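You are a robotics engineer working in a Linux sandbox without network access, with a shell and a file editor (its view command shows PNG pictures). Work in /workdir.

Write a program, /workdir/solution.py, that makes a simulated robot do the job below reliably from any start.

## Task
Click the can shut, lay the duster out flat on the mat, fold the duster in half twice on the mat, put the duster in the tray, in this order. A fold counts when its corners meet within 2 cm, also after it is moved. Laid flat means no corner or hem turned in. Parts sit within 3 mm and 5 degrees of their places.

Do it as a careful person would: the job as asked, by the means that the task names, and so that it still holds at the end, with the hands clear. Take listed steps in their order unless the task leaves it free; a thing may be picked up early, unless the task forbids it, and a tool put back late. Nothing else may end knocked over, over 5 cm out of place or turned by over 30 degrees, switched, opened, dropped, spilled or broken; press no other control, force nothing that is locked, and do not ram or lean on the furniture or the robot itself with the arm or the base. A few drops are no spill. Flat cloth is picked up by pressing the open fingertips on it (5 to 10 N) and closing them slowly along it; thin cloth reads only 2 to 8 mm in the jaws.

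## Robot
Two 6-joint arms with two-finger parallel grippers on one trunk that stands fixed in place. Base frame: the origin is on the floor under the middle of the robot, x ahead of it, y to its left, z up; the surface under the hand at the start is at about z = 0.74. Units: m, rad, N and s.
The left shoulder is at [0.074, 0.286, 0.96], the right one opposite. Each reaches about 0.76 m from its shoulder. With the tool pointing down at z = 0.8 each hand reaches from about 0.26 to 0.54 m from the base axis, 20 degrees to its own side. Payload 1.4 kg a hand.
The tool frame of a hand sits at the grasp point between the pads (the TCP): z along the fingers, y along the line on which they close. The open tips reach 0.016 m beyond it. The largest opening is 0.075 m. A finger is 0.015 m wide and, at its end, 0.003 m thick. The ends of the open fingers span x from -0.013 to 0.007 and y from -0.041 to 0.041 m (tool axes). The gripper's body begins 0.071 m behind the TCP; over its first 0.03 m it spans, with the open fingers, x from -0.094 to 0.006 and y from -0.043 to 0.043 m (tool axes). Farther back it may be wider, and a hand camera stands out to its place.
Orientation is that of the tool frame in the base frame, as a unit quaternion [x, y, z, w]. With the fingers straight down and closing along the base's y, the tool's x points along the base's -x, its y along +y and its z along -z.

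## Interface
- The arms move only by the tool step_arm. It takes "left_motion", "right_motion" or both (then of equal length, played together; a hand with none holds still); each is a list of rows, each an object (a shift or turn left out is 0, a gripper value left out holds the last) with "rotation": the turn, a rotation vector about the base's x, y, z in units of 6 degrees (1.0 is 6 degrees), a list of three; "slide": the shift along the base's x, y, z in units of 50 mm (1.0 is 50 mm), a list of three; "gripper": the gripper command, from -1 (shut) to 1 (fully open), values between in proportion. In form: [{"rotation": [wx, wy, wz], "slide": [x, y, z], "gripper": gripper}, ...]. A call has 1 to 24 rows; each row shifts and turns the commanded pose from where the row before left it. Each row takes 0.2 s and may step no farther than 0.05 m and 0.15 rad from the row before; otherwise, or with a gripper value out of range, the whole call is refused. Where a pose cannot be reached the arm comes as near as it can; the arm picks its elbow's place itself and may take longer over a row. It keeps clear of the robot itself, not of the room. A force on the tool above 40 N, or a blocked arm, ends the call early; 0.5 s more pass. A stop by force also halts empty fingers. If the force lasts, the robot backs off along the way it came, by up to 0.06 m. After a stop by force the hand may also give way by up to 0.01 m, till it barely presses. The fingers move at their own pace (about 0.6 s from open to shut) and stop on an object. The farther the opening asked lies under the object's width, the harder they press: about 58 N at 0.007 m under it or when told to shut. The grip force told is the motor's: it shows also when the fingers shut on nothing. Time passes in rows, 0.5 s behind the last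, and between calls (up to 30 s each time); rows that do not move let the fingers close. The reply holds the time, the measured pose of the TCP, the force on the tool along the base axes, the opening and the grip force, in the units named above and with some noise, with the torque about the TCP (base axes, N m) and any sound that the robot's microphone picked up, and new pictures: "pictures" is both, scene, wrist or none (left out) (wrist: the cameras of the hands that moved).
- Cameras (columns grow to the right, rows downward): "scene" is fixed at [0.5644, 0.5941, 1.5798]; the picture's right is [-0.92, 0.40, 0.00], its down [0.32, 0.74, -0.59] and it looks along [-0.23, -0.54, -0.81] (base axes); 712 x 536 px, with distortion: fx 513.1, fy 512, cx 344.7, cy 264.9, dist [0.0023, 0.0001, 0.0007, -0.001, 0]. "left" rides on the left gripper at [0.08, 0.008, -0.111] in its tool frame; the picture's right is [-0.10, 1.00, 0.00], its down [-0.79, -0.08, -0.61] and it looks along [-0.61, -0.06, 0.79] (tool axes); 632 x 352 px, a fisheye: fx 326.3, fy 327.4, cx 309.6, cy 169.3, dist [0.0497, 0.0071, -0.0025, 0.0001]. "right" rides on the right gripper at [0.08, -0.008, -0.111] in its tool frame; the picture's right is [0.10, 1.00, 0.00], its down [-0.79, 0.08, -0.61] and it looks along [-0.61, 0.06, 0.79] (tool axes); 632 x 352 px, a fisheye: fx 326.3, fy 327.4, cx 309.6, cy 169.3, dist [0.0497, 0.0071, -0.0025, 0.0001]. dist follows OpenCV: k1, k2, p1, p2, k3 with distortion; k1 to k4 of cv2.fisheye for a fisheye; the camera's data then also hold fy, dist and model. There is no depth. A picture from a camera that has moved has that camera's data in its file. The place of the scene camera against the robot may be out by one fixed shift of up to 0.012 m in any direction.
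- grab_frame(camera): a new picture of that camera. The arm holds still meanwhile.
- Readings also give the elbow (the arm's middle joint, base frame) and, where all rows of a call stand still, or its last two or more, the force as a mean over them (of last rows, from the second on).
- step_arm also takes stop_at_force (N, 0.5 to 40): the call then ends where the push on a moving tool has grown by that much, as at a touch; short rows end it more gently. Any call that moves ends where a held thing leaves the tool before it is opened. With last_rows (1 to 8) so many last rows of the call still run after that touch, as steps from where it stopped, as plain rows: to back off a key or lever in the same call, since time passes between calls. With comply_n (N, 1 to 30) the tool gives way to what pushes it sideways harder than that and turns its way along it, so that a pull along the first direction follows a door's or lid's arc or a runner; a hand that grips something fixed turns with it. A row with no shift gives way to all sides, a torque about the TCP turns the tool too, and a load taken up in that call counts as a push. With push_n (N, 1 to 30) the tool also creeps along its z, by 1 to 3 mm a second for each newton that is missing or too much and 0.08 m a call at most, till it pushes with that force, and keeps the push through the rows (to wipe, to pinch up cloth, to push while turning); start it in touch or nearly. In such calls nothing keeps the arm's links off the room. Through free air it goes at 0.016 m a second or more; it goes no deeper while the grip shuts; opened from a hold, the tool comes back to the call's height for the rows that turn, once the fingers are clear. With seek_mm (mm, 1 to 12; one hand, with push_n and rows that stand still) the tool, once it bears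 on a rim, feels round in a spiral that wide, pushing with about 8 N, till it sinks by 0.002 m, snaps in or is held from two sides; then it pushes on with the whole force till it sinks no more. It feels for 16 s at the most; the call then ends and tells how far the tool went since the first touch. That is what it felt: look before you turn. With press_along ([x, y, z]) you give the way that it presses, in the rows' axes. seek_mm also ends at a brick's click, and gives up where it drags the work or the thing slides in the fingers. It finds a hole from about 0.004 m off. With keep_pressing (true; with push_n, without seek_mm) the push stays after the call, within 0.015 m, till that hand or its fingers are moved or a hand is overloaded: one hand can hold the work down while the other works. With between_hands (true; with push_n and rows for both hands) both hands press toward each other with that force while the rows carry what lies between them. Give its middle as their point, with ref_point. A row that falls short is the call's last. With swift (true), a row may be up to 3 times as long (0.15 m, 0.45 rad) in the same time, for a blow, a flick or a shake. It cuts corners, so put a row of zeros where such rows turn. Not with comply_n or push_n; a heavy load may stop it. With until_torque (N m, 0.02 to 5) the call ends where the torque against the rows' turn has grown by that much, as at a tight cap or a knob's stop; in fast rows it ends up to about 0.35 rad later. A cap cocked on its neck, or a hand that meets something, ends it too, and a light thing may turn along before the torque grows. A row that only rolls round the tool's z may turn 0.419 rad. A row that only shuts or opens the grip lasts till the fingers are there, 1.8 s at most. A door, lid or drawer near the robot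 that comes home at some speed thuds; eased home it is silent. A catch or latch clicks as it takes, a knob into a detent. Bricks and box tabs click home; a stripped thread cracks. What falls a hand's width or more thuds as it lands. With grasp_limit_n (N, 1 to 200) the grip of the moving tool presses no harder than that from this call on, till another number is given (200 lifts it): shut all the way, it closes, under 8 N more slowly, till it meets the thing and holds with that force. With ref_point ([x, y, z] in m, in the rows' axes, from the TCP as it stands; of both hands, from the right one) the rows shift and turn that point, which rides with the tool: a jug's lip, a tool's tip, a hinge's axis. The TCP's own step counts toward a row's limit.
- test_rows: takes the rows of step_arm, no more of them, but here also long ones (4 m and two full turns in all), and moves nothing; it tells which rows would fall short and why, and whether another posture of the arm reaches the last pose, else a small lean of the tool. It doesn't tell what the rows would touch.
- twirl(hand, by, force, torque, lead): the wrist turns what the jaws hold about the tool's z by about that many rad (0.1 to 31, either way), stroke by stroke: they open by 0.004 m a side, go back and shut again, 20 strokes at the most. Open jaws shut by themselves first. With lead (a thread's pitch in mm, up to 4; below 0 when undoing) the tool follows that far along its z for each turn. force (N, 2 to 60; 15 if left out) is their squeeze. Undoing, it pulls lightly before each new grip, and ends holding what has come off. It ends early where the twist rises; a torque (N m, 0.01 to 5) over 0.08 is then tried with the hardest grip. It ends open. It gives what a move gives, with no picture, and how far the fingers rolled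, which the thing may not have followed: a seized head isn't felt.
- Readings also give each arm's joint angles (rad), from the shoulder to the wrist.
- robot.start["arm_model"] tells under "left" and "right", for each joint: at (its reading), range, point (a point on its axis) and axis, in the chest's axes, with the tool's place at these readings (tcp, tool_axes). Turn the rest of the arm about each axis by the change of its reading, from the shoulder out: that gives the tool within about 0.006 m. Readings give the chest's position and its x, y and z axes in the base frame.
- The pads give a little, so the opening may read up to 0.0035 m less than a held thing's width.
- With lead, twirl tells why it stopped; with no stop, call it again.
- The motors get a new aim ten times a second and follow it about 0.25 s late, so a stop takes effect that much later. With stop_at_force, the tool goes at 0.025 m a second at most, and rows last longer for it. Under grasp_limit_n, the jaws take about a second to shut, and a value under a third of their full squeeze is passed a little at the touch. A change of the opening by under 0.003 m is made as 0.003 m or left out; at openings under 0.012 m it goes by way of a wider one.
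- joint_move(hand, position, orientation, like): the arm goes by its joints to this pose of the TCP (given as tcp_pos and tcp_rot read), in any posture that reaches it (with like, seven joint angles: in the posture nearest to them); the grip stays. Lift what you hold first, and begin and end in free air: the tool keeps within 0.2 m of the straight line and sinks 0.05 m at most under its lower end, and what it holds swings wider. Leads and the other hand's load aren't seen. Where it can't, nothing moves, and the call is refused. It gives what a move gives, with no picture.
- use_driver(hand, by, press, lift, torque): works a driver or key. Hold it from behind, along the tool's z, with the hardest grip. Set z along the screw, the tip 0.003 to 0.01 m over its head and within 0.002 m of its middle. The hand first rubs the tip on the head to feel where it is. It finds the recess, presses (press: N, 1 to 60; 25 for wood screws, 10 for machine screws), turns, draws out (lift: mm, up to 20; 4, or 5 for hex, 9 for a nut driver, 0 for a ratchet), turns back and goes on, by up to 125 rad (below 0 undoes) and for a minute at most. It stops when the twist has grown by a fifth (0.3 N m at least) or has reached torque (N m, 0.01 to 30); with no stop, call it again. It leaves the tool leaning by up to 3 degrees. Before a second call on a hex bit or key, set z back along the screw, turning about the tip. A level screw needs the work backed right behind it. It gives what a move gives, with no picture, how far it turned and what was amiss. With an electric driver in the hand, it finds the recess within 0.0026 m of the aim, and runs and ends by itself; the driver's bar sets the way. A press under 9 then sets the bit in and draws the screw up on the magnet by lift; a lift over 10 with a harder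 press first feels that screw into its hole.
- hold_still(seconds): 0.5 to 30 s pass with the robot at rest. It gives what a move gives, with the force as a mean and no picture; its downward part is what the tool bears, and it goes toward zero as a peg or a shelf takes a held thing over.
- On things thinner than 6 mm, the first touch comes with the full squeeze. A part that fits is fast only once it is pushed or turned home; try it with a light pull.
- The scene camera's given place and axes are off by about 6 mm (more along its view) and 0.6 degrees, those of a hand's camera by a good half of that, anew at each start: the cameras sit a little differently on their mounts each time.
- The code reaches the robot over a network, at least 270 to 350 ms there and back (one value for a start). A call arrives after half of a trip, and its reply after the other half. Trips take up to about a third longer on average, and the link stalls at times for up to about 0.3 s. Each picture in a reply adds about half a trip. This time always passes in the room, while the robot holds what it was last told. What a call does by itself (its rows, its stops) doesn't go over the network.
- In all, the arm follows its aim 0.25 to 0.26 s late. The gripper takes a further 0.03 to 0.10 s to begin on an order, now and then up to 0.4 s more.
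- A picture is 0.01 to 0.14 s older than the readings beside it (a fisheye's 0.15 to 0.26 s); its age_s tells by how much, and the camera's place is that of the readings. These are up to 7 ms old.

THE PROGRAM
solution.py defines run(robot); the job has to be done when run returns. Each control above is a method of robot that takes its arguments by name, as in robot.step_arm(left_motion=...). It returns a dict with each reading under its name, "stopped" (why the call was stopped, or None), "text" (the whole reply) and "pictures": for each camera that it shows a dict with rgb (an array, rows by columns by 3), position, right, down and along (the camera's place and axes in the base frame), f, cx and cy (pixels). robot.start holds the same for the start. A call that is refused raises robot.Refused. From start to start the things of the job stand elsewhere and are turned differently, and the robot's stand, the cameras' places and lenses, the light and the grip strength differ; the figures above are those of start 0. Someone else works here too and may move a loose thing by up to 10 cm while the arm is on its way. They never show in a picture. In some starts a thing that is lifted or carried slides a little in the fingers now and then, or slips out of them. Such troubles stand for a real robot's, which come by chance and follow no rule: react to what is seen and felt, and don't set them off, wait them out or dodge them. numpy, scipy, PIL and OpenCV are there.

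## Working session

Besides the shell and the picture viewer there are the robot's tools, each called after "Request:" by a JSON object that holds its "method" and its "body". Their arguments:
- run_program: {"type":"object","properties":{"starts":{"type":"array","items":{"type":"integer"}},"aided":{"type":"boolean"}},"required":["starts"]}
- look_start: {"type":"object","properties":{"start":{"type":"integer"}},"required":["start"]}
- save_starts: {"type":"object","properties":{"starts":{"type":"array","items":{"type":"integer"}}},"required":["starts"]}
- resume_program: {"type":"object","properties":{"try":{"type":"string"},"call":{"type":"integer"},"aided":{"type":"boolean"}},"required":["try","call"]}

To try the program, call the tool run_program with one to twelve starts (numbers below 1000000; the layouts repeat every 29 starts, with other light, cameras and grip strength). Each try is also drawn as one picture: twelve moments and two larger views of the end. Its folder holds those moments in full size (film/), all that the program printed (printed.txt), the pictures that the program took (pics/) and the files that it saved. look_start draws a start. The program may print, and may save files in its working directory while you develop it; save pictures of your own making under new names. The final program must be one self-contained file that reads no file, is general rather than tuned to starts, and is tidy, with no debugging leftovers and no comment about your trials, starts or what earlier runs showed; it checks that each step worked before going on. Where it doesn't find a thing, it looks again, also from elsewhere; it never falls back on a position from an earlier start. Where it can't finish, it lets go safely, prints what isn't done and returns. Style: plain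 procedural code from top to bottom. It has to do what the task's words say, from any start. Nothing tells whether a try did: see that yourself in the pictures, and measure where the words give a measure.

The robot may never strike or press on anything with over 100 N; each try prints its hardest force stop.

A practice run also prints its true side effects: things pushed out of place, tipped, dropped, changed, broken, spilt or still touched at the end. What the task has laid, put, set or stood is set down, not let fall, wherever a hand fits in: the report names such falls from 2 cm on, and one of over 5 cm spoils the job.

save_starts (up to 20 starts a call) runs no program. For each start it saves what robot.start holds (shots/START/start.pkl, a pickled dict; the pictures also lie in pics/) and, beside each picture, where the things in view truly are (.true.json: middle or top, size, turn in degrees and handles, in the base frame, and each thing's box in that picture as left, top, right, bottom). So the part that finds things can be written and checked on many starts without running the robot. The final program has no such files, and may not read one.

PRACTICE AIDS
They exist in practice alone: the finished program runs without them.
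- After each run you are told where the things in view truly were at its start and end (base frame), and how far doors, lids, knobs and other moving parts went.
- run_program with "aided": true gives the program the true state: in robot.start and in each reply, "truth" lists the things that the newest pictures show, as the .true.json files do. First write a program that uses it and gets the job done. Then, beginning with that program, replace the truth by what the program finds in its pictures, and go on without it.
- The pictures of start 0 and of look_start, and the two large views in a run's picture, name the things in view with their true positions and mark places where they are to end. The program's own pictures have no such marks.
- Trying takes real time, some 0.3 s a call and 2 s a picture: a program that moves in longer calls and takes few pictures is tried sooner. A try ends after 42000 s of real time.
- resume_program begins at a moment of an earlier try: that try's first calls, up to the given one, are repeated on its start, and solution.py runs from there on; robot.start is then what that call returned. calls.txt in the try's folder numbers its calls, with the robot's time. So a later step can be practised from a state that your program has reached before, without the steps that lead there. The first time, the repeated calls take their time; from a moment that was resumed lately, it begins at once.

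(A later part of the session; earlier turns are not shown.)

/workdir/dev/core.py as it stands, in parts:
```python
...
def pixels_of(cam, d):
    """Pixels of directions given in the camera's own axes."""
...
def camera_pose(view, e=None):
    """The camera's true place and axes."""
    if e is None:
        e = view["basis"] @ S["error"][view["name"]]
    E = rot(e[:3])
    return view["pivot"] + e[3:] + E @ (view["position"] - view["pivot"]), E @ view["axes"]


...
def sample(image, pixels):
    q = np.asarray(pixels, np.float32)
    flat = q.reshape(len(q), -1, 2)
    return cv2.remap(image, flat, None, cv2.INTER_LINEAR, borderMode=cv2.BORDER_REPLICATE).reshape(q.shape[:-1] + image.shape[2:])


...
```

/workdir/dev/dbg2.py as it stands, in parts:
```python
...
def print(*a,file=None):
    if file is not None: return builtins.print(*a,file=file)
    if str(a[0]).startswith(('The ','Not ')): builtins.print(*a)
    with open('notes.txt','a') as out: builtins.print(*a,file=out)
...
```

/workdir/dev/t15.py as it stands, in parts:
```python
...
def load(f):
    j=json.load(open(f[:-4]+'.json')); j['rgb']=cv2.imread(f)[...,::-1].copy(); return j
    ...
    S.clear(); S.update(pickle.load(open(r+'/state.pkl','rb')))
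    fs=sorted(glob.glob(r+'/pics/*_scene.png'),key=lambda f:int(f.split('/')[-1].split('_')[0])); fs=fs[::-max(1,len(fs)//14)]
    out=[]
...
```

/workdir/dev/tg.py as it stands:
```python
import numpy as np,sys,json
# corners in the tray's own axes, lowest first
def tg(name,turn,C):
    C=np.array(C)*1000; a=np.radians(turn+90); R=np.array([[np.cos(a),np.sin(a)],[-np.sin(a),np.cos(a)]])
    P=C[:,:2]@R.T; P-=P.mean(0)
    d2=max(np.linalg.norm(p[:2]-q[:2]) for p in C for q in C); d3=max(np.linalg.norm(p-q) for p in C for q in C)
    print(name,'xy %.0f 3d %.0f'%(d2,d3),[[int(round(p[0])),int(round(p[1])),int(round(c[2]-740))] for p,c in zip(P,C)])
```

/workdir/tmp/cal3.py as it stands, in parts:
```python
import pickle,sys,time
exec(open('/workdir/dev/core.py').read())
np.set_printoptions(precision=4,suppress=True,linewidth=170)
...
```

Request:
{"method": "run_program", "body": {"starts": [347,348,349,350,351,352,353,354,355,356,357,358]}}

```text
start 347: the program ran to its end; ended at 713 s after 318 calls; force stops 0; side effects: none; picture: runs/185_start347/film.png
truly, at the start (base frame, m): wax can middle [0.283, -0.196, 0.759], turned -30.0 degrees; wax can lid middle [0.217, -0.286, 0.746], turned 5.0 degrees; duster middle [0.441, -0.258, 0.759], its own corners [[0.388, -0.242, 0.741], [0.371, -0.327, 0.752], [0.492, -0.225, 0.742], [0.449, -0.146, 0.744]], 24% lying open; mat top [0.36, 0.005, 0.74], turned -90.0 degrees; tray top [0.429, 0.245, 0.744], turned -64.0 degrees; crayon middle [0.271, -0.461, 0.748], turned -20.0 degrees; tray middle [0.429, 0.245, 0.755], turned -64.0 degrees
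truly, at the end (base frame, m): wax can middle [0.289, -0.216, 0.759], turned -32.0 degrees; wax can lid middle [0.289, -0.216, 0.777], turned 56.0 degrees; duster middle [0.428, 0.254, 0.749], its own corners [[0.421, 0.153, 0.751], [0.407, 0.159, 0.749], [0.407, 0.16, 0.747], [0.414, 0.16, 0.756]], 26% lying open; mat top [0.36, 0.005, 0.74], turned -90.0 degrees; tray top [0.431, 0.248, 0.744], turned -63.0 degrees; crayon middle [0.271, -0.461, 0.748], turned -20.0 degrees; tray middle [0.431, 0.248, 0.755], turned -63.0 degrees; blue shorts middle [0.375, -0.725, 0.766], its own corners (two of the hem, then the upper outer ends) [[0.403, -0.648, 0.741], [0.411, -0.825, 0.741], [0.37, -0.714, 0.761], [0.4, -0.705, 0.768]], the middle of its top edge [0.415, -0.654, 0.765], 21% lying open
The job is done.

start 348: the program ran to its end; ended at 720 s after 321 calls; force stops 0; side effects: none; picture: runs/185_start348/film.png
truly, at the start (base frame, m): wax can middle [0.321, -0.156, 0.759], turned -100.0 degrees; wax can lid middle [0.328, -0.326, 0.746], turned 99.0 degrees; duster middle [0.478, -0.141, 0.76], its own corners [[0.409, -0.117, 0.741], [0.409, -0.22, 0.752], [0.515, -0.112, 0.741], [0.473, -0.033, 0.742]], 24% lying open; mat top [0.41, 0.055, 0.74], turned -90.0 degrees; tray top [0.426, 0.296, 0.744], turned -91.0 degrees; crayon middle [0.321, -0.411, 0.748], turned -20.0 degrees; tray middle [0.426, 0.296, 0.755], turned -91.0 degrees
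truly, at the end (base frame, m): wax can middle [0.325, -0.167, 0.759], turned -101.0 degrees; wax can lid middle [0.325, -0.167, 0.777], turned 100.0 degrees; duster middle [0.436, 0.288, 0.749], its own corners [[0.393, 0.195, 0.75], [0.396, 0.202, 0.748], [0.398, 0.202, 0.746], [0.386, 0.202, 0.751]], 26% lying open; mat top [0.41, 0.055, 0.74], turned -90.0 degrees; tray top [0.432, 0.295, 0.744], turned -89.0 degrees; crayon middle [0.321, -0.411, 0.748], turned -20.0 degrees; tray middle [0.432, 0.295, 0.755], turned -89.0 degrees; blue shorts middle [0.425, -0.675, 0.766], its own corners (two of the hem, then the upper outer ends) [[0.453, -0.598, 0.741], [0.461, -0.775, 0.741], [0.42, -0.664, 0.761], [0.45, -0.655, 0.768]], the middle of its top edge [0.465, -0.604, 0.765], 21% lying open
The job is done.

start 349: the program ran to its end; ended at 1445 s after 633 calls; force stops 0; side effects: none; picture: runs/185_start349/film.png
truly, at the start (base frame, m): wax can middle [0.304, -0.135, 0.759], turned 50.0 degrees; wax can lid middle [0.271, -0.26, 0.746], turned -110.0 degrees; duster middle [0.491, -0.223, 0.758], its own corners [[0.411, -0.182, 0.741], [0.413, -0.289, 0.749], [0.54, -0.182, 0.742], [0.506, -0.112, 0.741]], 25% lying open; mat top [0.41, 0.055, 0.74], turned -90.0 degrees; tray top [0.461, 0.342, 0.744], turned -100.0 degrees; crayon middle [0.321, -0.411, 0.748], turned -20.0 degrees; tray middle [0.461, 0.342, 0.755], turned -100.0 degrees
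truly, at the end (base frame, m): wax can middle [0.308, -0.166, 0.759], turned 50.0 degrees; wax can lid middle [0.308, -0.166, 0.777], turned -87.0 degrees; duster middle [0.414, 0.16, 0.749], its own corners [[0.381, 0.289, 0.752], [0.386, 0.274, 0.756], [0.321, 0.039, 0.741], [0.304, 0.055, 0.741]], 43% lying open; mat top [0.41, 0.055, 0.74], turned -90.0 degrees; tray top [0.464, 0.344, 0.744], turned -99.0 degrees; crayon middle [0.321, -0.411, 0.748], turned -20.0 degrees; tray middle [0.464, 0.344, 0.755], turned -99.0 degrees; blue shorts middle [0.425, -0.675, 0.766], its own corners (two of the hem, then the upper outer ends) [[0.453, -0.598, 0.741], [0.461, -0.775, 0.741], [0.42, -0.664, 0.761], [0.45, -0.655, 0.768]], the middle of its top edge [0.465, -0.604, 0.765], 21% lying open
Not done: fold the duster in half twice, put the duster in the tray.

start 350: the program ran to its end; ended at 863 s after 387 calls; force stops 0; side effects: none; picture: runs/185_start350/film.png
truly, at the start (base frame, m): wax can middle [0.376, -0.19, 0.759], turned -23.0 degrees; wax can lid middle [0.358, -0.295, 0.746], turned -132.0 degrees; duster middle [0.562, -0.27, 0.761], its own corners [[0.489, -0.238, 0.741], [0.491, -0.329, 0.752], [0.577, -0.222, 0.746], [0.613, -0.17, 0.754]], 20% lying open; mat top [0.46, 0.055, 0.74], turned -90.0 degrees; tray top [0.484, 0.249, 0.744], turned -122.0 degrees; crayon middle [0.371, -0.411, 0.748], turned -20.0 degrees; tray middle [0.484, 0.249, 0.755], turned -122.0 degrees
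truly, at the end (base frame, m): wax can middle [0.376, -0.191, 0.759], turned -23.0 degrees; wax can lid middle [0.376, -0.191, 0.777], turned -107.0 degrees; duster middle [0.473, 0.255, 0.749], its own corners [[0.381, 0.228, 0.764], [0.379, 0.229, 0.745], [0.378, 0.227, 0.752], [0.378, 0.226, 0.757]], 26% lying open; mat top [0.46, 0.055, 0.74], turned -90.0 degrees; tray top [0.484, 0.246, 0.744], turned -122.0 degrees; crayon middle [0.371, -0.411, 0.748], turned -20.0 degrees; tray middle [0.484, 0.246, 0.755], turned -122.0 degrees; blue shorts middle [0.475, -0.675, 0.766], its own corners (two of the hem, then the upper outer ends) [[0.503, -0.598, 0.741], [0.511, -0.775, 0.741], [0.47, -0.664, 0.761], [0.5, -0.655, 0.768]], the middle of its top edge [0.515, -0.604, 0.765], 21% lying open
The job is done.

start 351: the program ran to its end; ended at 601 s after 270 calls; force stops 0; side effects: none; picture: runs/185_start351/film.png
truly, at the start (base frame, m): wax can middle [0.362, -0.187, 0.759], turned 17.0 degrees; wax can lid middle [0.356, -0.28, 0.746], turned -136.0 degrees; duster middle [0.559, -0.236, 0.758], its own corners [[0.5, -0.213, 0.741], [0.478, -0.297, 0.766], [0.6, -0.203, 0.744], [0.575, -0.129, 0.743]], 25% lying open; mat top [0.46, 0.005, 0.74], turned -90.0 degrees; tray top [0.404, 0.27, 0.744], turned -84.0 degrees; crayon middle [0.371, -0.461, 0.748], turned -20.0 degrees; tray middle [0.404, 0.27, 0.755], turned -84.0 degrees
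truly, at the end (base frame, m): wax can middle [0.365, -0.213, 0.759], turned 17.0 degrees; wax can lid middle [0.365, -0.213, 0.777], turned -120.0 degrees; duster middle [0.409, 0.264, 0.75], its own corners [[0.352, 0.175, 0.745], [0.365, 0.185, 0.747], [0.368, 0.187, 0.745], [0.35, 0.178, 0.752]], 26% lying open; mat top [0.46, 0.005, 0.74], turned -90.0 degrees; tray top [0.408, 0.264, 0.744], turned -84.0 degrees; crayon middle [0.371, -0.461, 0.748], turned -20.0 degrees; tray middle [0.408, 0.264, 0.755], turned -84.0 degrees
The job is done.

start 352: the program ran to its end; ended at 1005 s after 443 calls; force stops 0; side effects: none; picture: runs/185_start352/film.png
truly, at the start (base frame, m): wax can middle [0.335, -0.138, 0.759], turned -87.0 degrees; wax can lid middle [0.342, -0.252, 0.746], turned -8.0 degrees; duster middle [0.542, -0.19, 0.76], its own corners [[0.501, -0.168, 0.741], [0.453, -0.24, 0.752], [0.593, -0.145, 0.752], [0.567, -0.084, 0.741]], 21% lying open; mat top [0.46, 0.105, 0.74], turned -90.0 degrees; tray top [0.498, 0.383, 0.744], turned -80.0 degrees; crayon middle [0.371, -0.361, 0.748], turned -20.0 degrees; tray middle [0.498, 0.383, 0.755], turned -80.0 degrees
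truly, at the end (base frame, m): wax can middle [0.335, -0.139, 0.759], turned -87.0 degrees; wax can lid middle [0.335, -0.139, 0.777], turned 16.0 degrees; duster middle [0.503, 0.381, 0.749], its own corners [[0.463, 0.287, 0.745], [0.47, 0.294, 0.747], [0.471, 0.294, 0.745], [0.458, 0.29, 0.762]], 27% lying open; mat top [0.46, 0.105, 0.74], turned -90.0 degrees; tray top [0.508, 0.386, 0.744], turned -80.0 degrees; crayon middle [0.371, -0.361, 0.748], turned -20.0 degrees; tray middle [0.508, 0.386, 0.755], turned -80.0 degrees; blue shorts middle [0.475, -0.625, 0.766], its own corners (two of the hem, then the upper outer ends) [[0.503, -0.548, 0.741], [0.511, -0.725, 0.741], [0.47, -0.614, 0.761], [0.5, -0.605, 0.768]], the middle of its top edge [0.515, -0.554, 0.765], 21% lying open
The job is done.

start 353: the program ran to its end; ended at 601 s after 269 calls; force stops 0; side effects: none; picture: runs/185_start353/film.png
truly, at the start (base frame, m): wax can middle [0.385, -0.018, 0.759], turned 49.0 degrees; wax can lid middle [0.328, -0.136, 0.746], turned 102.0 degrees; duster middle [0.566, -0.032, 0.761], its own corners [[0.52, 0.029, 0.741], [0.477, -0.042, 0.762], [0.624, -0.02, 0.742], [0.635, 0.037, 0.754]], 22% lying open; mat top [0.46, 0.205, 0.74], turned -90.0 degrees; tray top [0.529, 0.399, 0.744], turned -69.0 degrees; crayon middle [0.371, -0.261, 0.748], turned -20.0 degrees; tray middle [0.529, 0.399, 0.755], turned -69.0 degrees
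truly, at the end (base frame, m): wax can middle [0.385, -0.018, 0.759], turned 49.0 degrees; wax can lid middle [0.385, -0.018, 0.777], turned 113.0 degrees; duster middle [0.528, 0.378, 0.749], its own corners [[0.494, 0.285, 0.75], [0.506, 0.285, 0.754], [0.499, 0.283, 0.747], [0.49, 0.291, 0.755]], 26% lying open; mat top [0.46, 0.205, 0.74], turned -90.0 degrees; tray top [0.53, 0.391, 0.744], turned -70.0 degrees; crayon middle [0.371, -0.261, 0.748], turned -20.0 degrees; blue shorts middle [0.475, -0.525, 0.766], its own corners (two of the hem, then the upper outer ends) [[0.503, -0.448, 0.741], [0.511, -0.625, 0.741], [0.47, -0.514, 0.761], [0.5, -0.505, 0.768]], the middle of its top edge [0.515, -0.454, 0.765], 21% lying open; tray middle [0.53, 0.391, 0.755], turned -70.0 degrees
The job is done.

start 354: the program ran to its end; ended at 1551 s after 666 calls; force stops 0; side effects: none; picture: runs/185_start354/film.png
truly, at the start (base frame, m): wax can middle [0.288, -0.099, 0.759], turned 99.0 degrees; wax can lid middle [0.339, -0.221, 0.746], turned 3.0 degrees; duster middle [0.506, -0.135, 0.758], its own corners [[0.462, -0.106, 0.741], [0.407, -0.159, 0.755], [0.55, -0.11, 0.746], [0.535, -0.039, 0.743]], 23% lying open; mat top [0.41, 0.155, 0.74], turned -90.0 degrees; tray top [0.474, 0.404, 0.744], turned -83.0 degrees; crayon middle [0.321, -0.311, 0.748], turned -20.0 degrees; blue shorts middle [0.425, -0.575, 0.766], its own corners (two of the hem, then the upper outer ends) [[0.453, -0.498, 0.741], [0.461, -0.675, 0.741], [0.42, -0.564, 0.761], [0.45, -0.555, 0.768]], the middle of its top edge [0.465, -0.504, 0.765], 21% lying open; tray middle [0.474, 0.404, 0.755], turned -83.0 degrees
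truly, at the end (base frame, m): wax can middle [0.287, -0.1, 0.759], turned 99.0 degrees; wax can lid middle [0.287, -0.1, 0.777], turned 30.0 degrees; duster middle [0.394, 0.159, 0.743], its own corners [[0.544, 0.019, 0.746], [0.259, 0.017, 0.741], [0.248, 0.295, 0.754], [0.526, 0.3, 0.741]], 92% lying open; mat top [0.41, 0.155, 0.74], turned -90.0 degrees; tray top [0.474, 0.413, 0.744], turned -82.0 degrees; crayon middle [0.321, -0.311, 0.748], turned -20.0 degrees; blue shorts middle [0.425, -0.575, 0.766], its own corners (two of the hem, then the upper outer ends) [[0.453, -0.498, 0.741], [0.461, -0.675, 0.741], [0.42, -0.564, 0.761], [0.45, -0.555, 0.768]], the middle of its top edge [0.465, -0.504, 0.765], 21% lying open; tray middle [0.474, 0.413, 0.755], turned -82.0 degrees
Not done: lay the duster out flat, fold the duster in half twice, put the duster in the tray.

start 355: the program ran to its end; ended at 617 s after 272 calls; force stops 0; side effects: none; picture: runs/185_start355/film.png
truly, at the start (base frame, m): wax can middle [0.273, -0.023, 0.759], turned -54.0 degrees; wax can lid middle [0.28, -0.162, 0.746], turned -143.0 degrees; duster middle [0.476, 0.008, 0.759], its own corners [[0.417, 0.015, 0.741], [0.408, -0.077, 0.75], [0.525, 0.047, 0.741], [0.432, 0.1, 0.742]], 26% lying open; mat top [0.36, 0.205, 0.74], turned -90.0 degrees; tray top [0.446, 0.475, 0.744], turned -106.0 degrees; crayon middle [0.271, -0.261, 0.748], turned -20.0 degrees; tray middle [0.446, 0.475, 0.755], turned -106.0 degrees
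truly, at the end (base frame, m): wax can middle [0.272, -0.022, 0.759], turned -54.0 degrees; wax can lid middle [0.272, -0.022, 0.777], turned -136.0 degrees; duster middle [0.432, 0.474, 0.749], its own corners [[0.356, 0.409, 0.753], [0.353, 0.41, 0.747], [0.353, 0.418, 0.745], [0.354, 0.425, 0.758]], 26% lying open; mat top [0.36, 0.205, 0.74], turned -90.0 degrees; tray top [0.449, 0.484, 0.744], turned -106.0 degrees; crayon middle [0.271, -0.261, 0.748], turned -20.0 degrees; blue shorts middle [0.375, -0.525, 0.766], its own corners (two of the hem, then the upper outer ends) [[0.403, -0.448, 0.741], [0.411, -0.625, 0.741], [0.37, -0.514, 0.761], [0.4, -0.505, 0.768]], the middle of its top edge [0.415, -0.454, 0.765], 21% lying open; tray middle [0.449, 0.484, 0.755], turned -106.0 degrees
The job is done.

start 356: the program ran to its end; ended at 557 s after 257 calls; force stops 0; side effects: none; picture: runs/185_start356/film.png
truly, at the start (base frame, m): wax can middle [0.249, -0.092, 0.759], turned 94.0 degrees; wax can lid middle [0.342, -0.175, 0.746], turned -155.0 degrees; duster middle [0.476, -0.07, 0.758], its own corners [[0.427, -0.064, 0.741], [0.396, -0.138, 0.756], [0.512, -0.035, 0.741], [0.474, 0.038, 0.743]], 24% lying open; mat top [0.41, 0.155, 0.74], turned -90.0 degrees; tray top [0.421, 0.405, 0.744], turned -70.0 degrees; crayon middle [0.321, -0.311, 0.748], turned -20.0 degrees; tray middle [0.421, 0.405, 0.755], turned -70.0 degrees
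truly, at the end (base frame, m): wax can middle [0.25, -0.093, 0.759], turned 94.0 degrees; wax can lid middle [0.25, -0.093, 0.777], turned -146.0 degrees; duster middle [0.429, 0.392, 0.749], its own corners [[0.406, 0.293, 0.751], [0.404, 0.298, 0.747], [0.406, 0.298, 0.745], [0.402, 0.298, 0.756]], 26% lying open; mat top [0.41, 0.155, 0.74], turned -90.0 degrees; tray top [0.425, 0.398, 0.744], turned -69.0 degrees; crayon middle [0.321, -0.311, 0.748], turned -20.0 degrees; tray middle [0.425, 0.398, 0.755], turned -69.0 degrees; blue shorts middle [0.425, -0.575, 0.766], its own corners (two of the hem, then the upper outer ends) [[0.453, -0.498, 0.741], [0.461, -0.675, 0.741], [0.42, -0.564, 0.761], [0.45, -0.555, 0.768]], the middle of its top edge [0.465, -0.504, 0.765], 21% lying open
The job is done.

start 357: the program ran to its end; ended at 1550 s after 679 calls; force stops 0; side effects: none; picture: runs/185_start357/film.png
truly, at the start (base frame, m): wax can middle [0.284, -0.077, 0.759], turned -150.0 degrees; wax can lid middle [0.306, -0.19, 0.746], turned 112.0 degrees; duster middle [0.526, -0.128, 0.76], its own corners [[0.459, -0.054, 0.741], [0.436, -0.139, 0.758], [0.61, -0.126, 0.741], [0.548, -0.051, 0.741]], 24% lying open; mat top [0.41, 0.155, 0.74], turned -90.0 degrees; tray top [0.449, 0.41, 0.744], turned -73.0 degrees; crayon middle [0.321, -0.311, 0.748], turned -20.0 degrees; tray middle [0.449, 0.41, 0.755], turned -73.0 degrees
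truly, at the end (base frame, m): wax can middle [0.284, -0.077, 0.759], turned -150.0 degrees; wax can lid middle [0.284, -0.077, 0.777], turned 128.0 degrees; duster middle [0.359, 0.205, 0.749], its own corners [[0.265, 0.31, 0.751], [0.447, 0.282, 0.744], [0.272, 0.295, 0.741], [0.274, 0.025, 0.746]], 41% lying open; mat top [0.41, 0.155, 0.74], turned -90.0 degrees; tray top [0.448, 0.419, 0.744], turned -73.0 degrees; crayon middle [0.321, -0.311, 0.748], turned -20.0 degrees; tray middle [0.448, 0.419, 0.755], turned -73.0 degrees; blue shorts middle [0.425, -0.575, 0.766], its own corners (two of the hem, then the upper outer ends) [[0.453, -0.498, 0.741], [0.461, -0.675, 0.741], [0.42, -0.564, 0.761], [0.45, -0.555, 0.768]], the middle of its top edge [0.465, -0.504, 0.765], 21% lying open
Not done: lay the duster out flat, fold the duster in half twice, put the duster in the tray.

start 358: the program ran to its end; ended at 588 s after 263 calls; force stops 0; side effects: none; picture: runs/185_start358/film.png
truly, at the start (base frame, m): wax can middle [0.336, -0.135, 0.759], turned 102.0 degrees; wax can lid middle [0.3, -0.307, 0.746], turned -125.0 degrees; duster middle [0.487, -0.166, 0.758], its own corners [[0.424, -0.162, 0.741], [0.414, -0.243, 0.75], [0.514, -0.113, 0.742], [0.447, -0.08, 0.741]], 25% lying open; mat top [0.41, 0.055, 0.74], turned -90.0 degrees; tray top [0.367, 0.279, 0.744], turned -93.0 degrees; crayon middle [0.321, -0.411, 0.748], turned -20.0 degrees; tray middle [0.367, 0.279, 0.755], turned -93.0 degrees
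truly, at the end (base frame, m): wax can middle [0.34, -0.165, 0.759], turned 103.0 degrees; wax can lid middle [0.34, -0.165, 0.777], turned -93.0 degrees; duster middle [0.372, 0.266, 0.75], its own corners [[0.317, 0.183, 0.755], [0.314, 0.186, 0.746], [0.325, 0.183, 0.748], [0.314, 0.19, 0.759]], 25% lying open; mat top [0.41, 0.055, 0.74], turned -90.0 degrees; tray top [0.37, 0.274, 0.744], turned -92.0 degrees; crayon middle [0.321, -0.411, 0.748], turned -20.0 degrees; tray middle [0.37, 0.274, 0.755], turned -92.0 degrees; blue shorts middle [0.425, -0.675, 0.766], its own corners (two of the hem, then the upper outer ends) [[0.453, -0.598, 0.741], [0.461, -0.775, 0.741], [0.42, -0.664, 0.761], [0.45, -0.655, 0.768]], the middle of its top edge [0.465, -0.604, 0.765], 21% lying open
The job is done.
```

```bash
cd /workdir/dev; python3 - <<'P'
from tg import tg
tg('347',-63,[[0.421, 0.153, 0.751], [0.407, 0.159, 0.749], [0.407, 0.16, 0.747], [0.414, 0.16, 0.756]])
tg('348',-89,[[0.393, 0.195, 0.75], [0.396, 0.202, 0.748], [0.398, 0.202, 0.746], [0.386, 0.202, 0.751]])
tg('350',-122,[[0.381, 0.228, 0.764], [0.379, 0.229, 0.745], [0.378, 0.227, 0.752], [0.378, 0.226, 0.757]])
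tg('351',-84,[[0.352, 0.175, 0.745], [0.365, 0.185, 0.747], [0.368, 0.187, 0.745], [0.35, 0.178, 0.752]])
tg('352',-80,[[0.463, 0.287, 0.745], [0.47, 0.294, 0.747], [0.471, 0.294, 0.745], [0.458, 0.29, 0.762]])
tg('353',-70,[[0.494, 0.285, 0.75], [0.506, 0.285, 0.754], [0.499, 0.283, 0.747], [0.49, 0.291, 0.755]])
tg('355',-106,[[0.356, 0.409, 0.753], [0.353, 0.41, 0.747], [0.353, 0.418, 0.745], [0.354, 0.425, 0.758]])
tg('356',-69,[[0.406, 0.293, 0.751], [0.404, 0.298, 0.747], [0.406, 0.298, 0.745], [0.402, 0.298, 0.756]])
tg('358',-92,[[0.317, 0.183, 0.755], [0.314, 0.186, 0.746], [0.325, 0.183, 0.748], [0.314, 0.19, 0.759]])
tg('325',-83,[[0.444, 0.294, 0.752], [0.437, 0.304, 0.752], [0.45, 0.297, 0.745], [0.447, 0.295, 0.748]])
tg('333',-90,[[0.353, 0.221, 0.753], [0.351, 0.224, 0.749], [0.351, 0.225, 0.745], [0.348, 0.226, 0.754]])
tg('335',-116,[[0.473, 0.216, 0.752], [0.467, 0.223, 0.749], [0.466, 0.224, 0.745], [0.471, 0.221, 0.756]])
tg('338',-82,[[0.466, 0.158, 0.75], [0.469, 0.165, 0.747], [0.473, 0.167, 0.745], [0.457, 0.165, 0.752]])
P
cd ..; for s in 349 354 357; do ls runs/185_start$s/pics | grep -c png; done; ls runs/185_start349/pics | grep -v json | tr '\n' ' ' | cut -c1-600; head -5 runs/185_start349/calls.txt | cut -c1-300; cat dev/tv.py
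```

```text
347 xy 16 3d 16 [[6, -8, 11], [-4, 3, 9], [-4, 4, 7], [2, 1, 16]]
348 xy 12 3d 13 [[0, -5, 10], [3, 2, 8], [5, 2, 6], [-7, 2, 11]]
350 xy 4 3d 19 [[1, 1, 24], [-1, 1, 5], [-1, -1, 12], [0, -2, 17]]
351 xy 20 3d 21 [[-7, -6, 5], [7, 3, 7], [10, 5, 5], [-9, -2, 12]]
352 xy 14 3d 22 [[-3, -4, 5], [5, 2, 7], [6, 2, 5], [-8, 0, 22]]
353 xy 17 3d 17 [[-3, 0, 10], [8, -4, 14], [1, -3, 7], [-5, 7, 15]]
355 xy 16 3d 19 [[4, -6, 13], [1, -6, 7], [-2, 2, 5], [-3, 9, 18]]
356 xy 6 3d 12 [[0, -4, 11], [0, 1, 7], [2, 1, 5], [-2, 2, 16]]
358 xy 13 3d 17 [[0, -3, 15], [-4, 0, 6], [8, -2, 8], [-4, 4, 19]]
325 xy 15 3d 16 [[-1, -3, 12], [-7, 7, 12], [5, -1, 5], [2, -3, 8]]
333 xy 7 3d 10 [[2, -3, 13], [0, 0, 9], [0, 1, 5], [-3, 2, 14]]
335 xy 11 3d 13 [[6, -3, 12], [-3, 1, 9], [-4, 1, 5], [2, 1, 16]]
338 xy 16 3d 18 [[-1, -6, 10], [3, 1, 7], [7, 2, 5], [-9, 3, 12]]
106
93
96
000_left.png 000_right.png 000_scene.png 002_scene.png 003_left.png 003_right.png 004_left.png 004_right.png 006_left.png 006_right.png 007_left.png 007_right.png 010_scene.png 011_scene.png 012_scene.png 013_right.png 014_right.png 021_right.png 030_right.png 039_right.png 041_right.png 054_scene.png 070_scene.png 072_scene.png 073_right.png 074_right.png 076_right.png 105_left.png 123_left.png 124_left.png 144_scene.png 152_scene.png 164_scene.png 174_scene.png 187_scene.png 188_scene.png 189_right.png 196_right.png 198_left.png 208_left.png 225_right.png 228_left.png 229_left.png 240_left.p
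1 3.2 s step_arm
2 3.5 s grab_frame
3 6.7 s step_arm
4 9.6 s step_arm
5 13.3 s step_arm
import sys,glob,cv2,numpy as np
# tv.py RUN cam cols start:t0:t1 ... : the program's own pictures in a time window
cols=int(sys.argv[3]); W=1580//cols; ims=[]
for spec in sys.argv[4:]:
    s,t0,t1=spec.split(':'); r='/workdir/runs/%s_start%s'%(sys.argv[1],s)
    T={int(l.split()[0]):float(l.split()[1]) for l in open(r+'/calls.txt')}
    for f in sorted(glob.glob(r+'/pics/*_%s.png'%sys.argv[2]),key=lambda f:int(f.split('/')[-1].split('_')[0])):
        n=int(f.split('/')[-1].split('_')[0]); t=n
        if float(t0)<=t<=float(t1):
            im=cv2.imread(f)
            if sys.argv[2]!='scene': im=im[::-1,::-1]
            im=cv2.resize(im,(W,W*im.shape[0]//im.shape[1]),interpolation=cv2.INTER_AREA); cv2.putText(im,'%s c%d t%.0f'%(s,n,t),(4,16),0,0.55,(0,0,255),2); ims.append(im)
print(len(ims))
while len(ims)%cols: ims.append(ims[0]*0)
cv2.imwrite('/workdir/tmp/a.png',np.vstack([np.hstack(ims[i:i+cols]) for i in range(0,len(ims),cols)]))
```

```bash
cd /workdir/dev; cat > ov.py <<'P'
import sys,glob,cv2,json,numpy as np
# ov.py RUN cols size start:mx:my ... : scene pictures spread on the table
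exec(open('/workdir/dev/core.py').read())
cols=int(sys.argv[2]); size=int(sys.argv[3]); ims=[]
for spec in sys.argv[4:]:
    s,mx,my,c0,c1=spec.split(':'); r='/workdir/runs/%s_start%s'%(sys.argv[1],s)
    T={int(l.split()[0]):float(l.split()[1]) for l in open(r+'/calls.txt')}
    cam=json.load(open(r+'/pics/000_scene.json')); cam.setdefault('f',cam.get('fx'))
    A=np.array([cam['right'],cam['down'],cam['along']]).T
    g=np.linspace(0.25,-0.25,size); X,Y=np.meshgrid(float(mx)+g,float(my)+0.05+g,indexing='ij')
    px=pixels_of(cam,(np.c_[X.ravel(),Y.ravel(),np.full(X.size,0.743)]-cam['position'])@A).reshape(size,size,2)
    for f in sorted(glob.glob(r+'/pics/*_scene.png'),key=lambda f:int(f.split('/')[-1].split('_')[0])):
        n=int(f.split('/')[-1].split('_')[0])
        if int(c0)<=n<=int(c1):
            im=sample(cv2.imread(f),px); cv2.putText(im,'%s c%d t%.0f'%(s,n,T.get(n,0)),(2,12),0,0.42,(0,0,255),1); ims.append(im)
print(len(ims))
while len(ims)%cols: ims.append(ims[0]*0)
cv2.imwrite('/workdir/tmp/a.png',np.vstack([np.hstack(ims[i:i+cols]) for i in range(0,len(ims),cols)]))
P
cat ../runs/185_start349/pics/000_scene.json | tr -d ' \n' | cut -c1-400; echo; python3 ov.py 185 9 175 349:0.41:0.055:72:999 354:0.41:0.155:60:999
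```

```text
{"position":[0.5318,0.808,1.4656],"right":[-0.9686,0.2486,0.0],"down":[0.1734,0.6755,-0.7167],"along":[-0.1782,-0.6942,-0.6974],"f":547.0,"cx":344.7,"cy":264.9,"fy":545.9,"dist":[0.0023,0.0001,0.0007,-0.001,0],"model":"radial","age_s":0.03}

60
```

View /workdir/tmp/a.png

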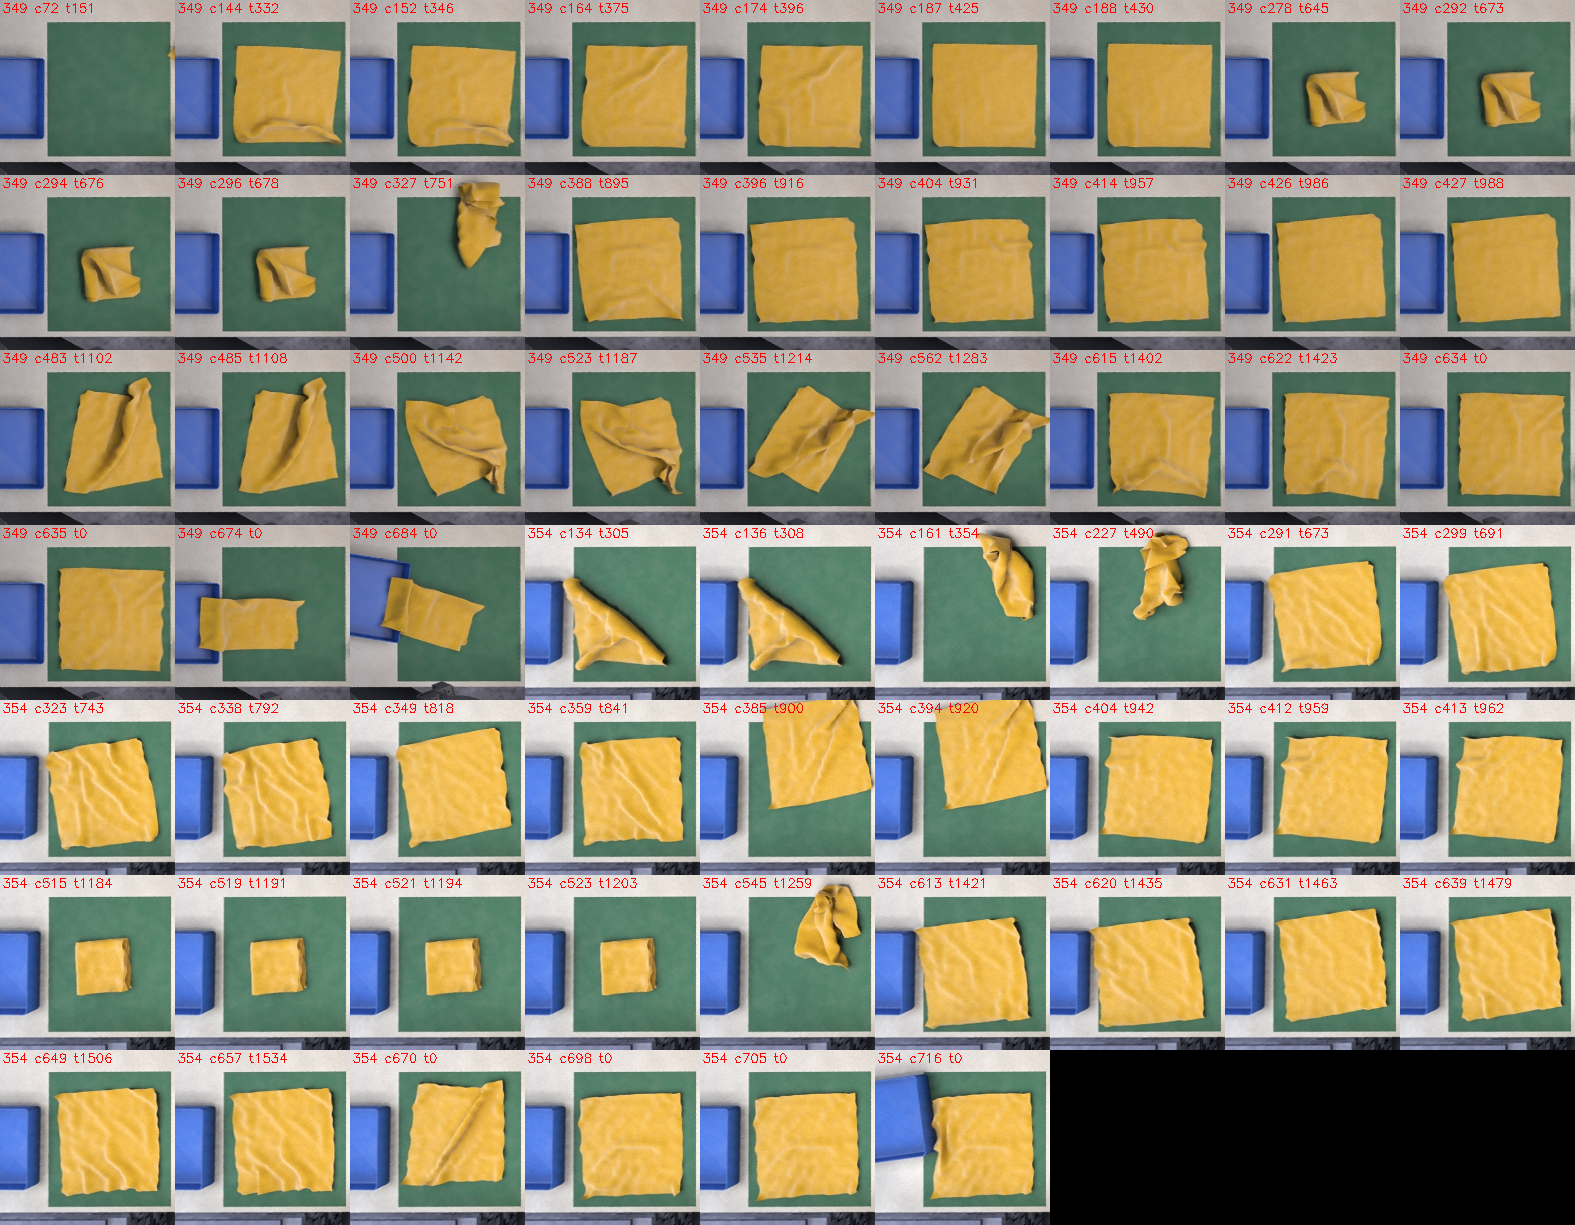

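```bash
cd /workdir/dev; python3 ov.py 185 9 175 357:0.41:0.155:60:999; cp ../tmp/a.png ../tmp/b.png; python3 tv.py 185 left 5 349:198:278 354:418:519
```

```text
30
20
```

View /workdir/tmp/a.png

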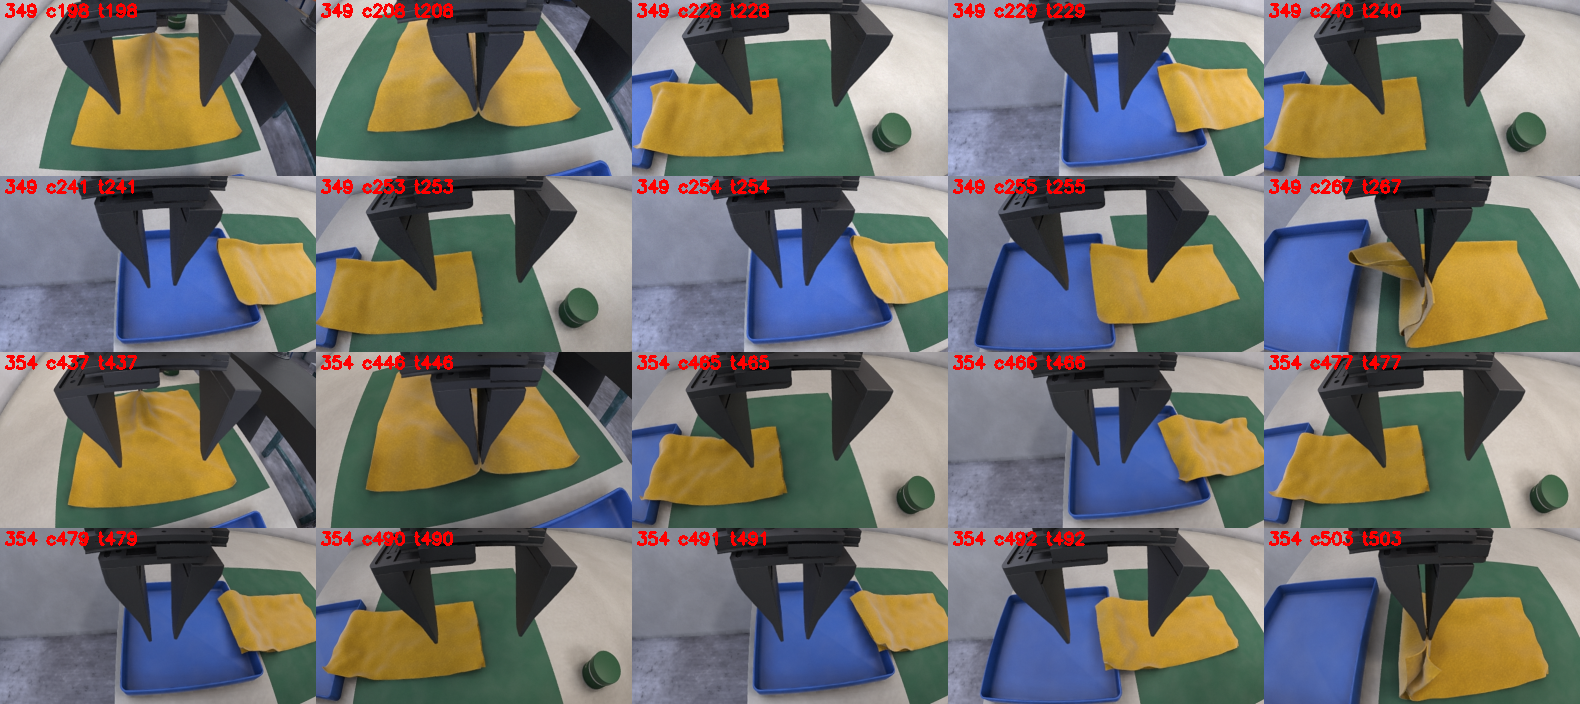

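View /workdir/tmp/b.png

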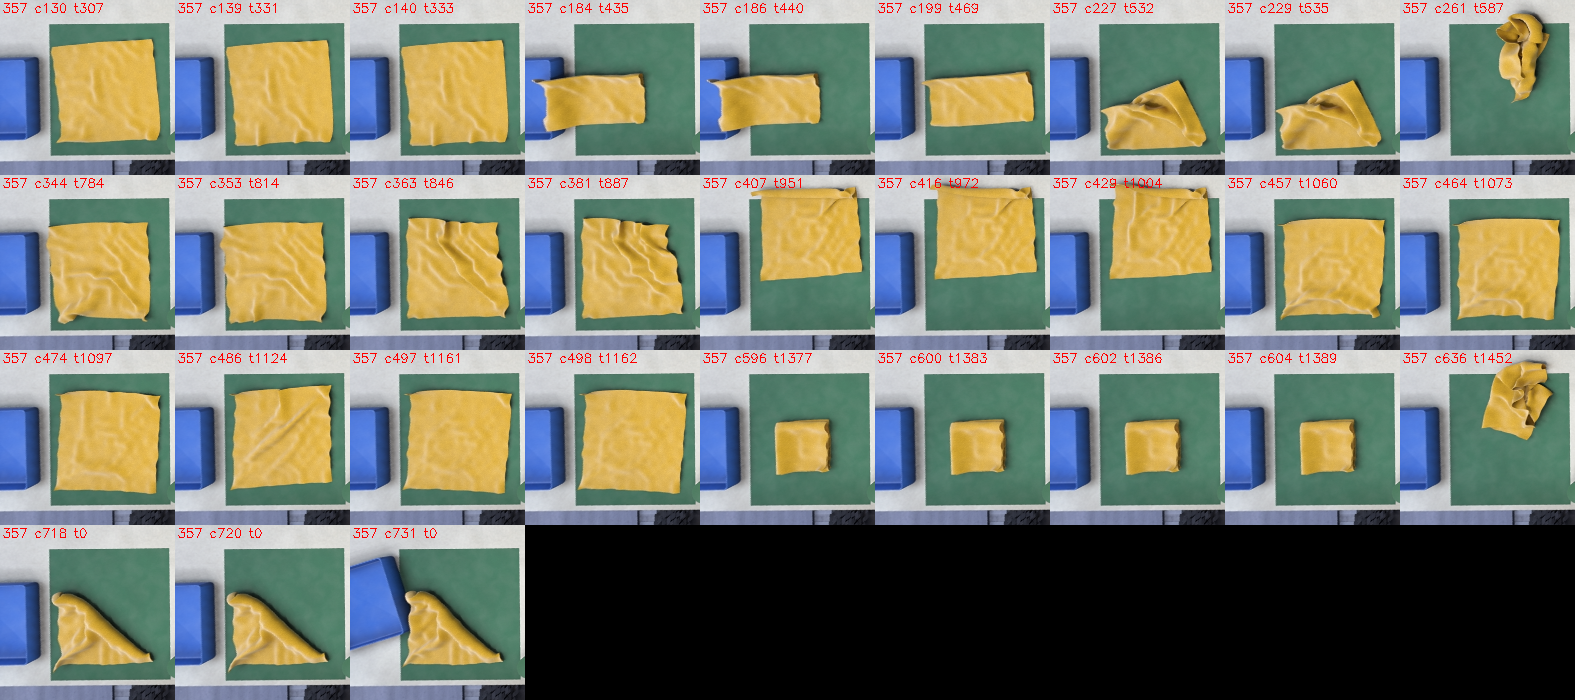

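```bash
cd /workdir; python3 - <<'P'
import cv2,glob,numpy as np
fs=[]
def last(s,cam,c):
    L=[(int(f.split('/')[-1].split('_')[0]),f) for f in glob.glob('runs/185_start%d/pics/*_%s.png'%(s,cam))]
    return max(x for x in L if x[0]<=c)
for s,cam,c in ((349,'left',267),(349,'left',254),(349,'right',674),(354,'right',519),(357,'right',184),(357,'right',600),(351,'left',999),(352,'left',999),(354,'right',465)):
    n,f=last(s,cam,c); im=np.ascontiguousarray(cv2.imread(f)[::-1,::-1][:,70:590]); cv2.putText(im,'%d %s %d'%(s,cam,n),(3,16),0,0.6,(0,0,255),2); fs.append(im)
cv2.imwrite('tmp/a.png',np.vstack([np.hstack(fs[k:k+3]) for k in range(0,9,3)]))
P
```

```text
(no output)
```

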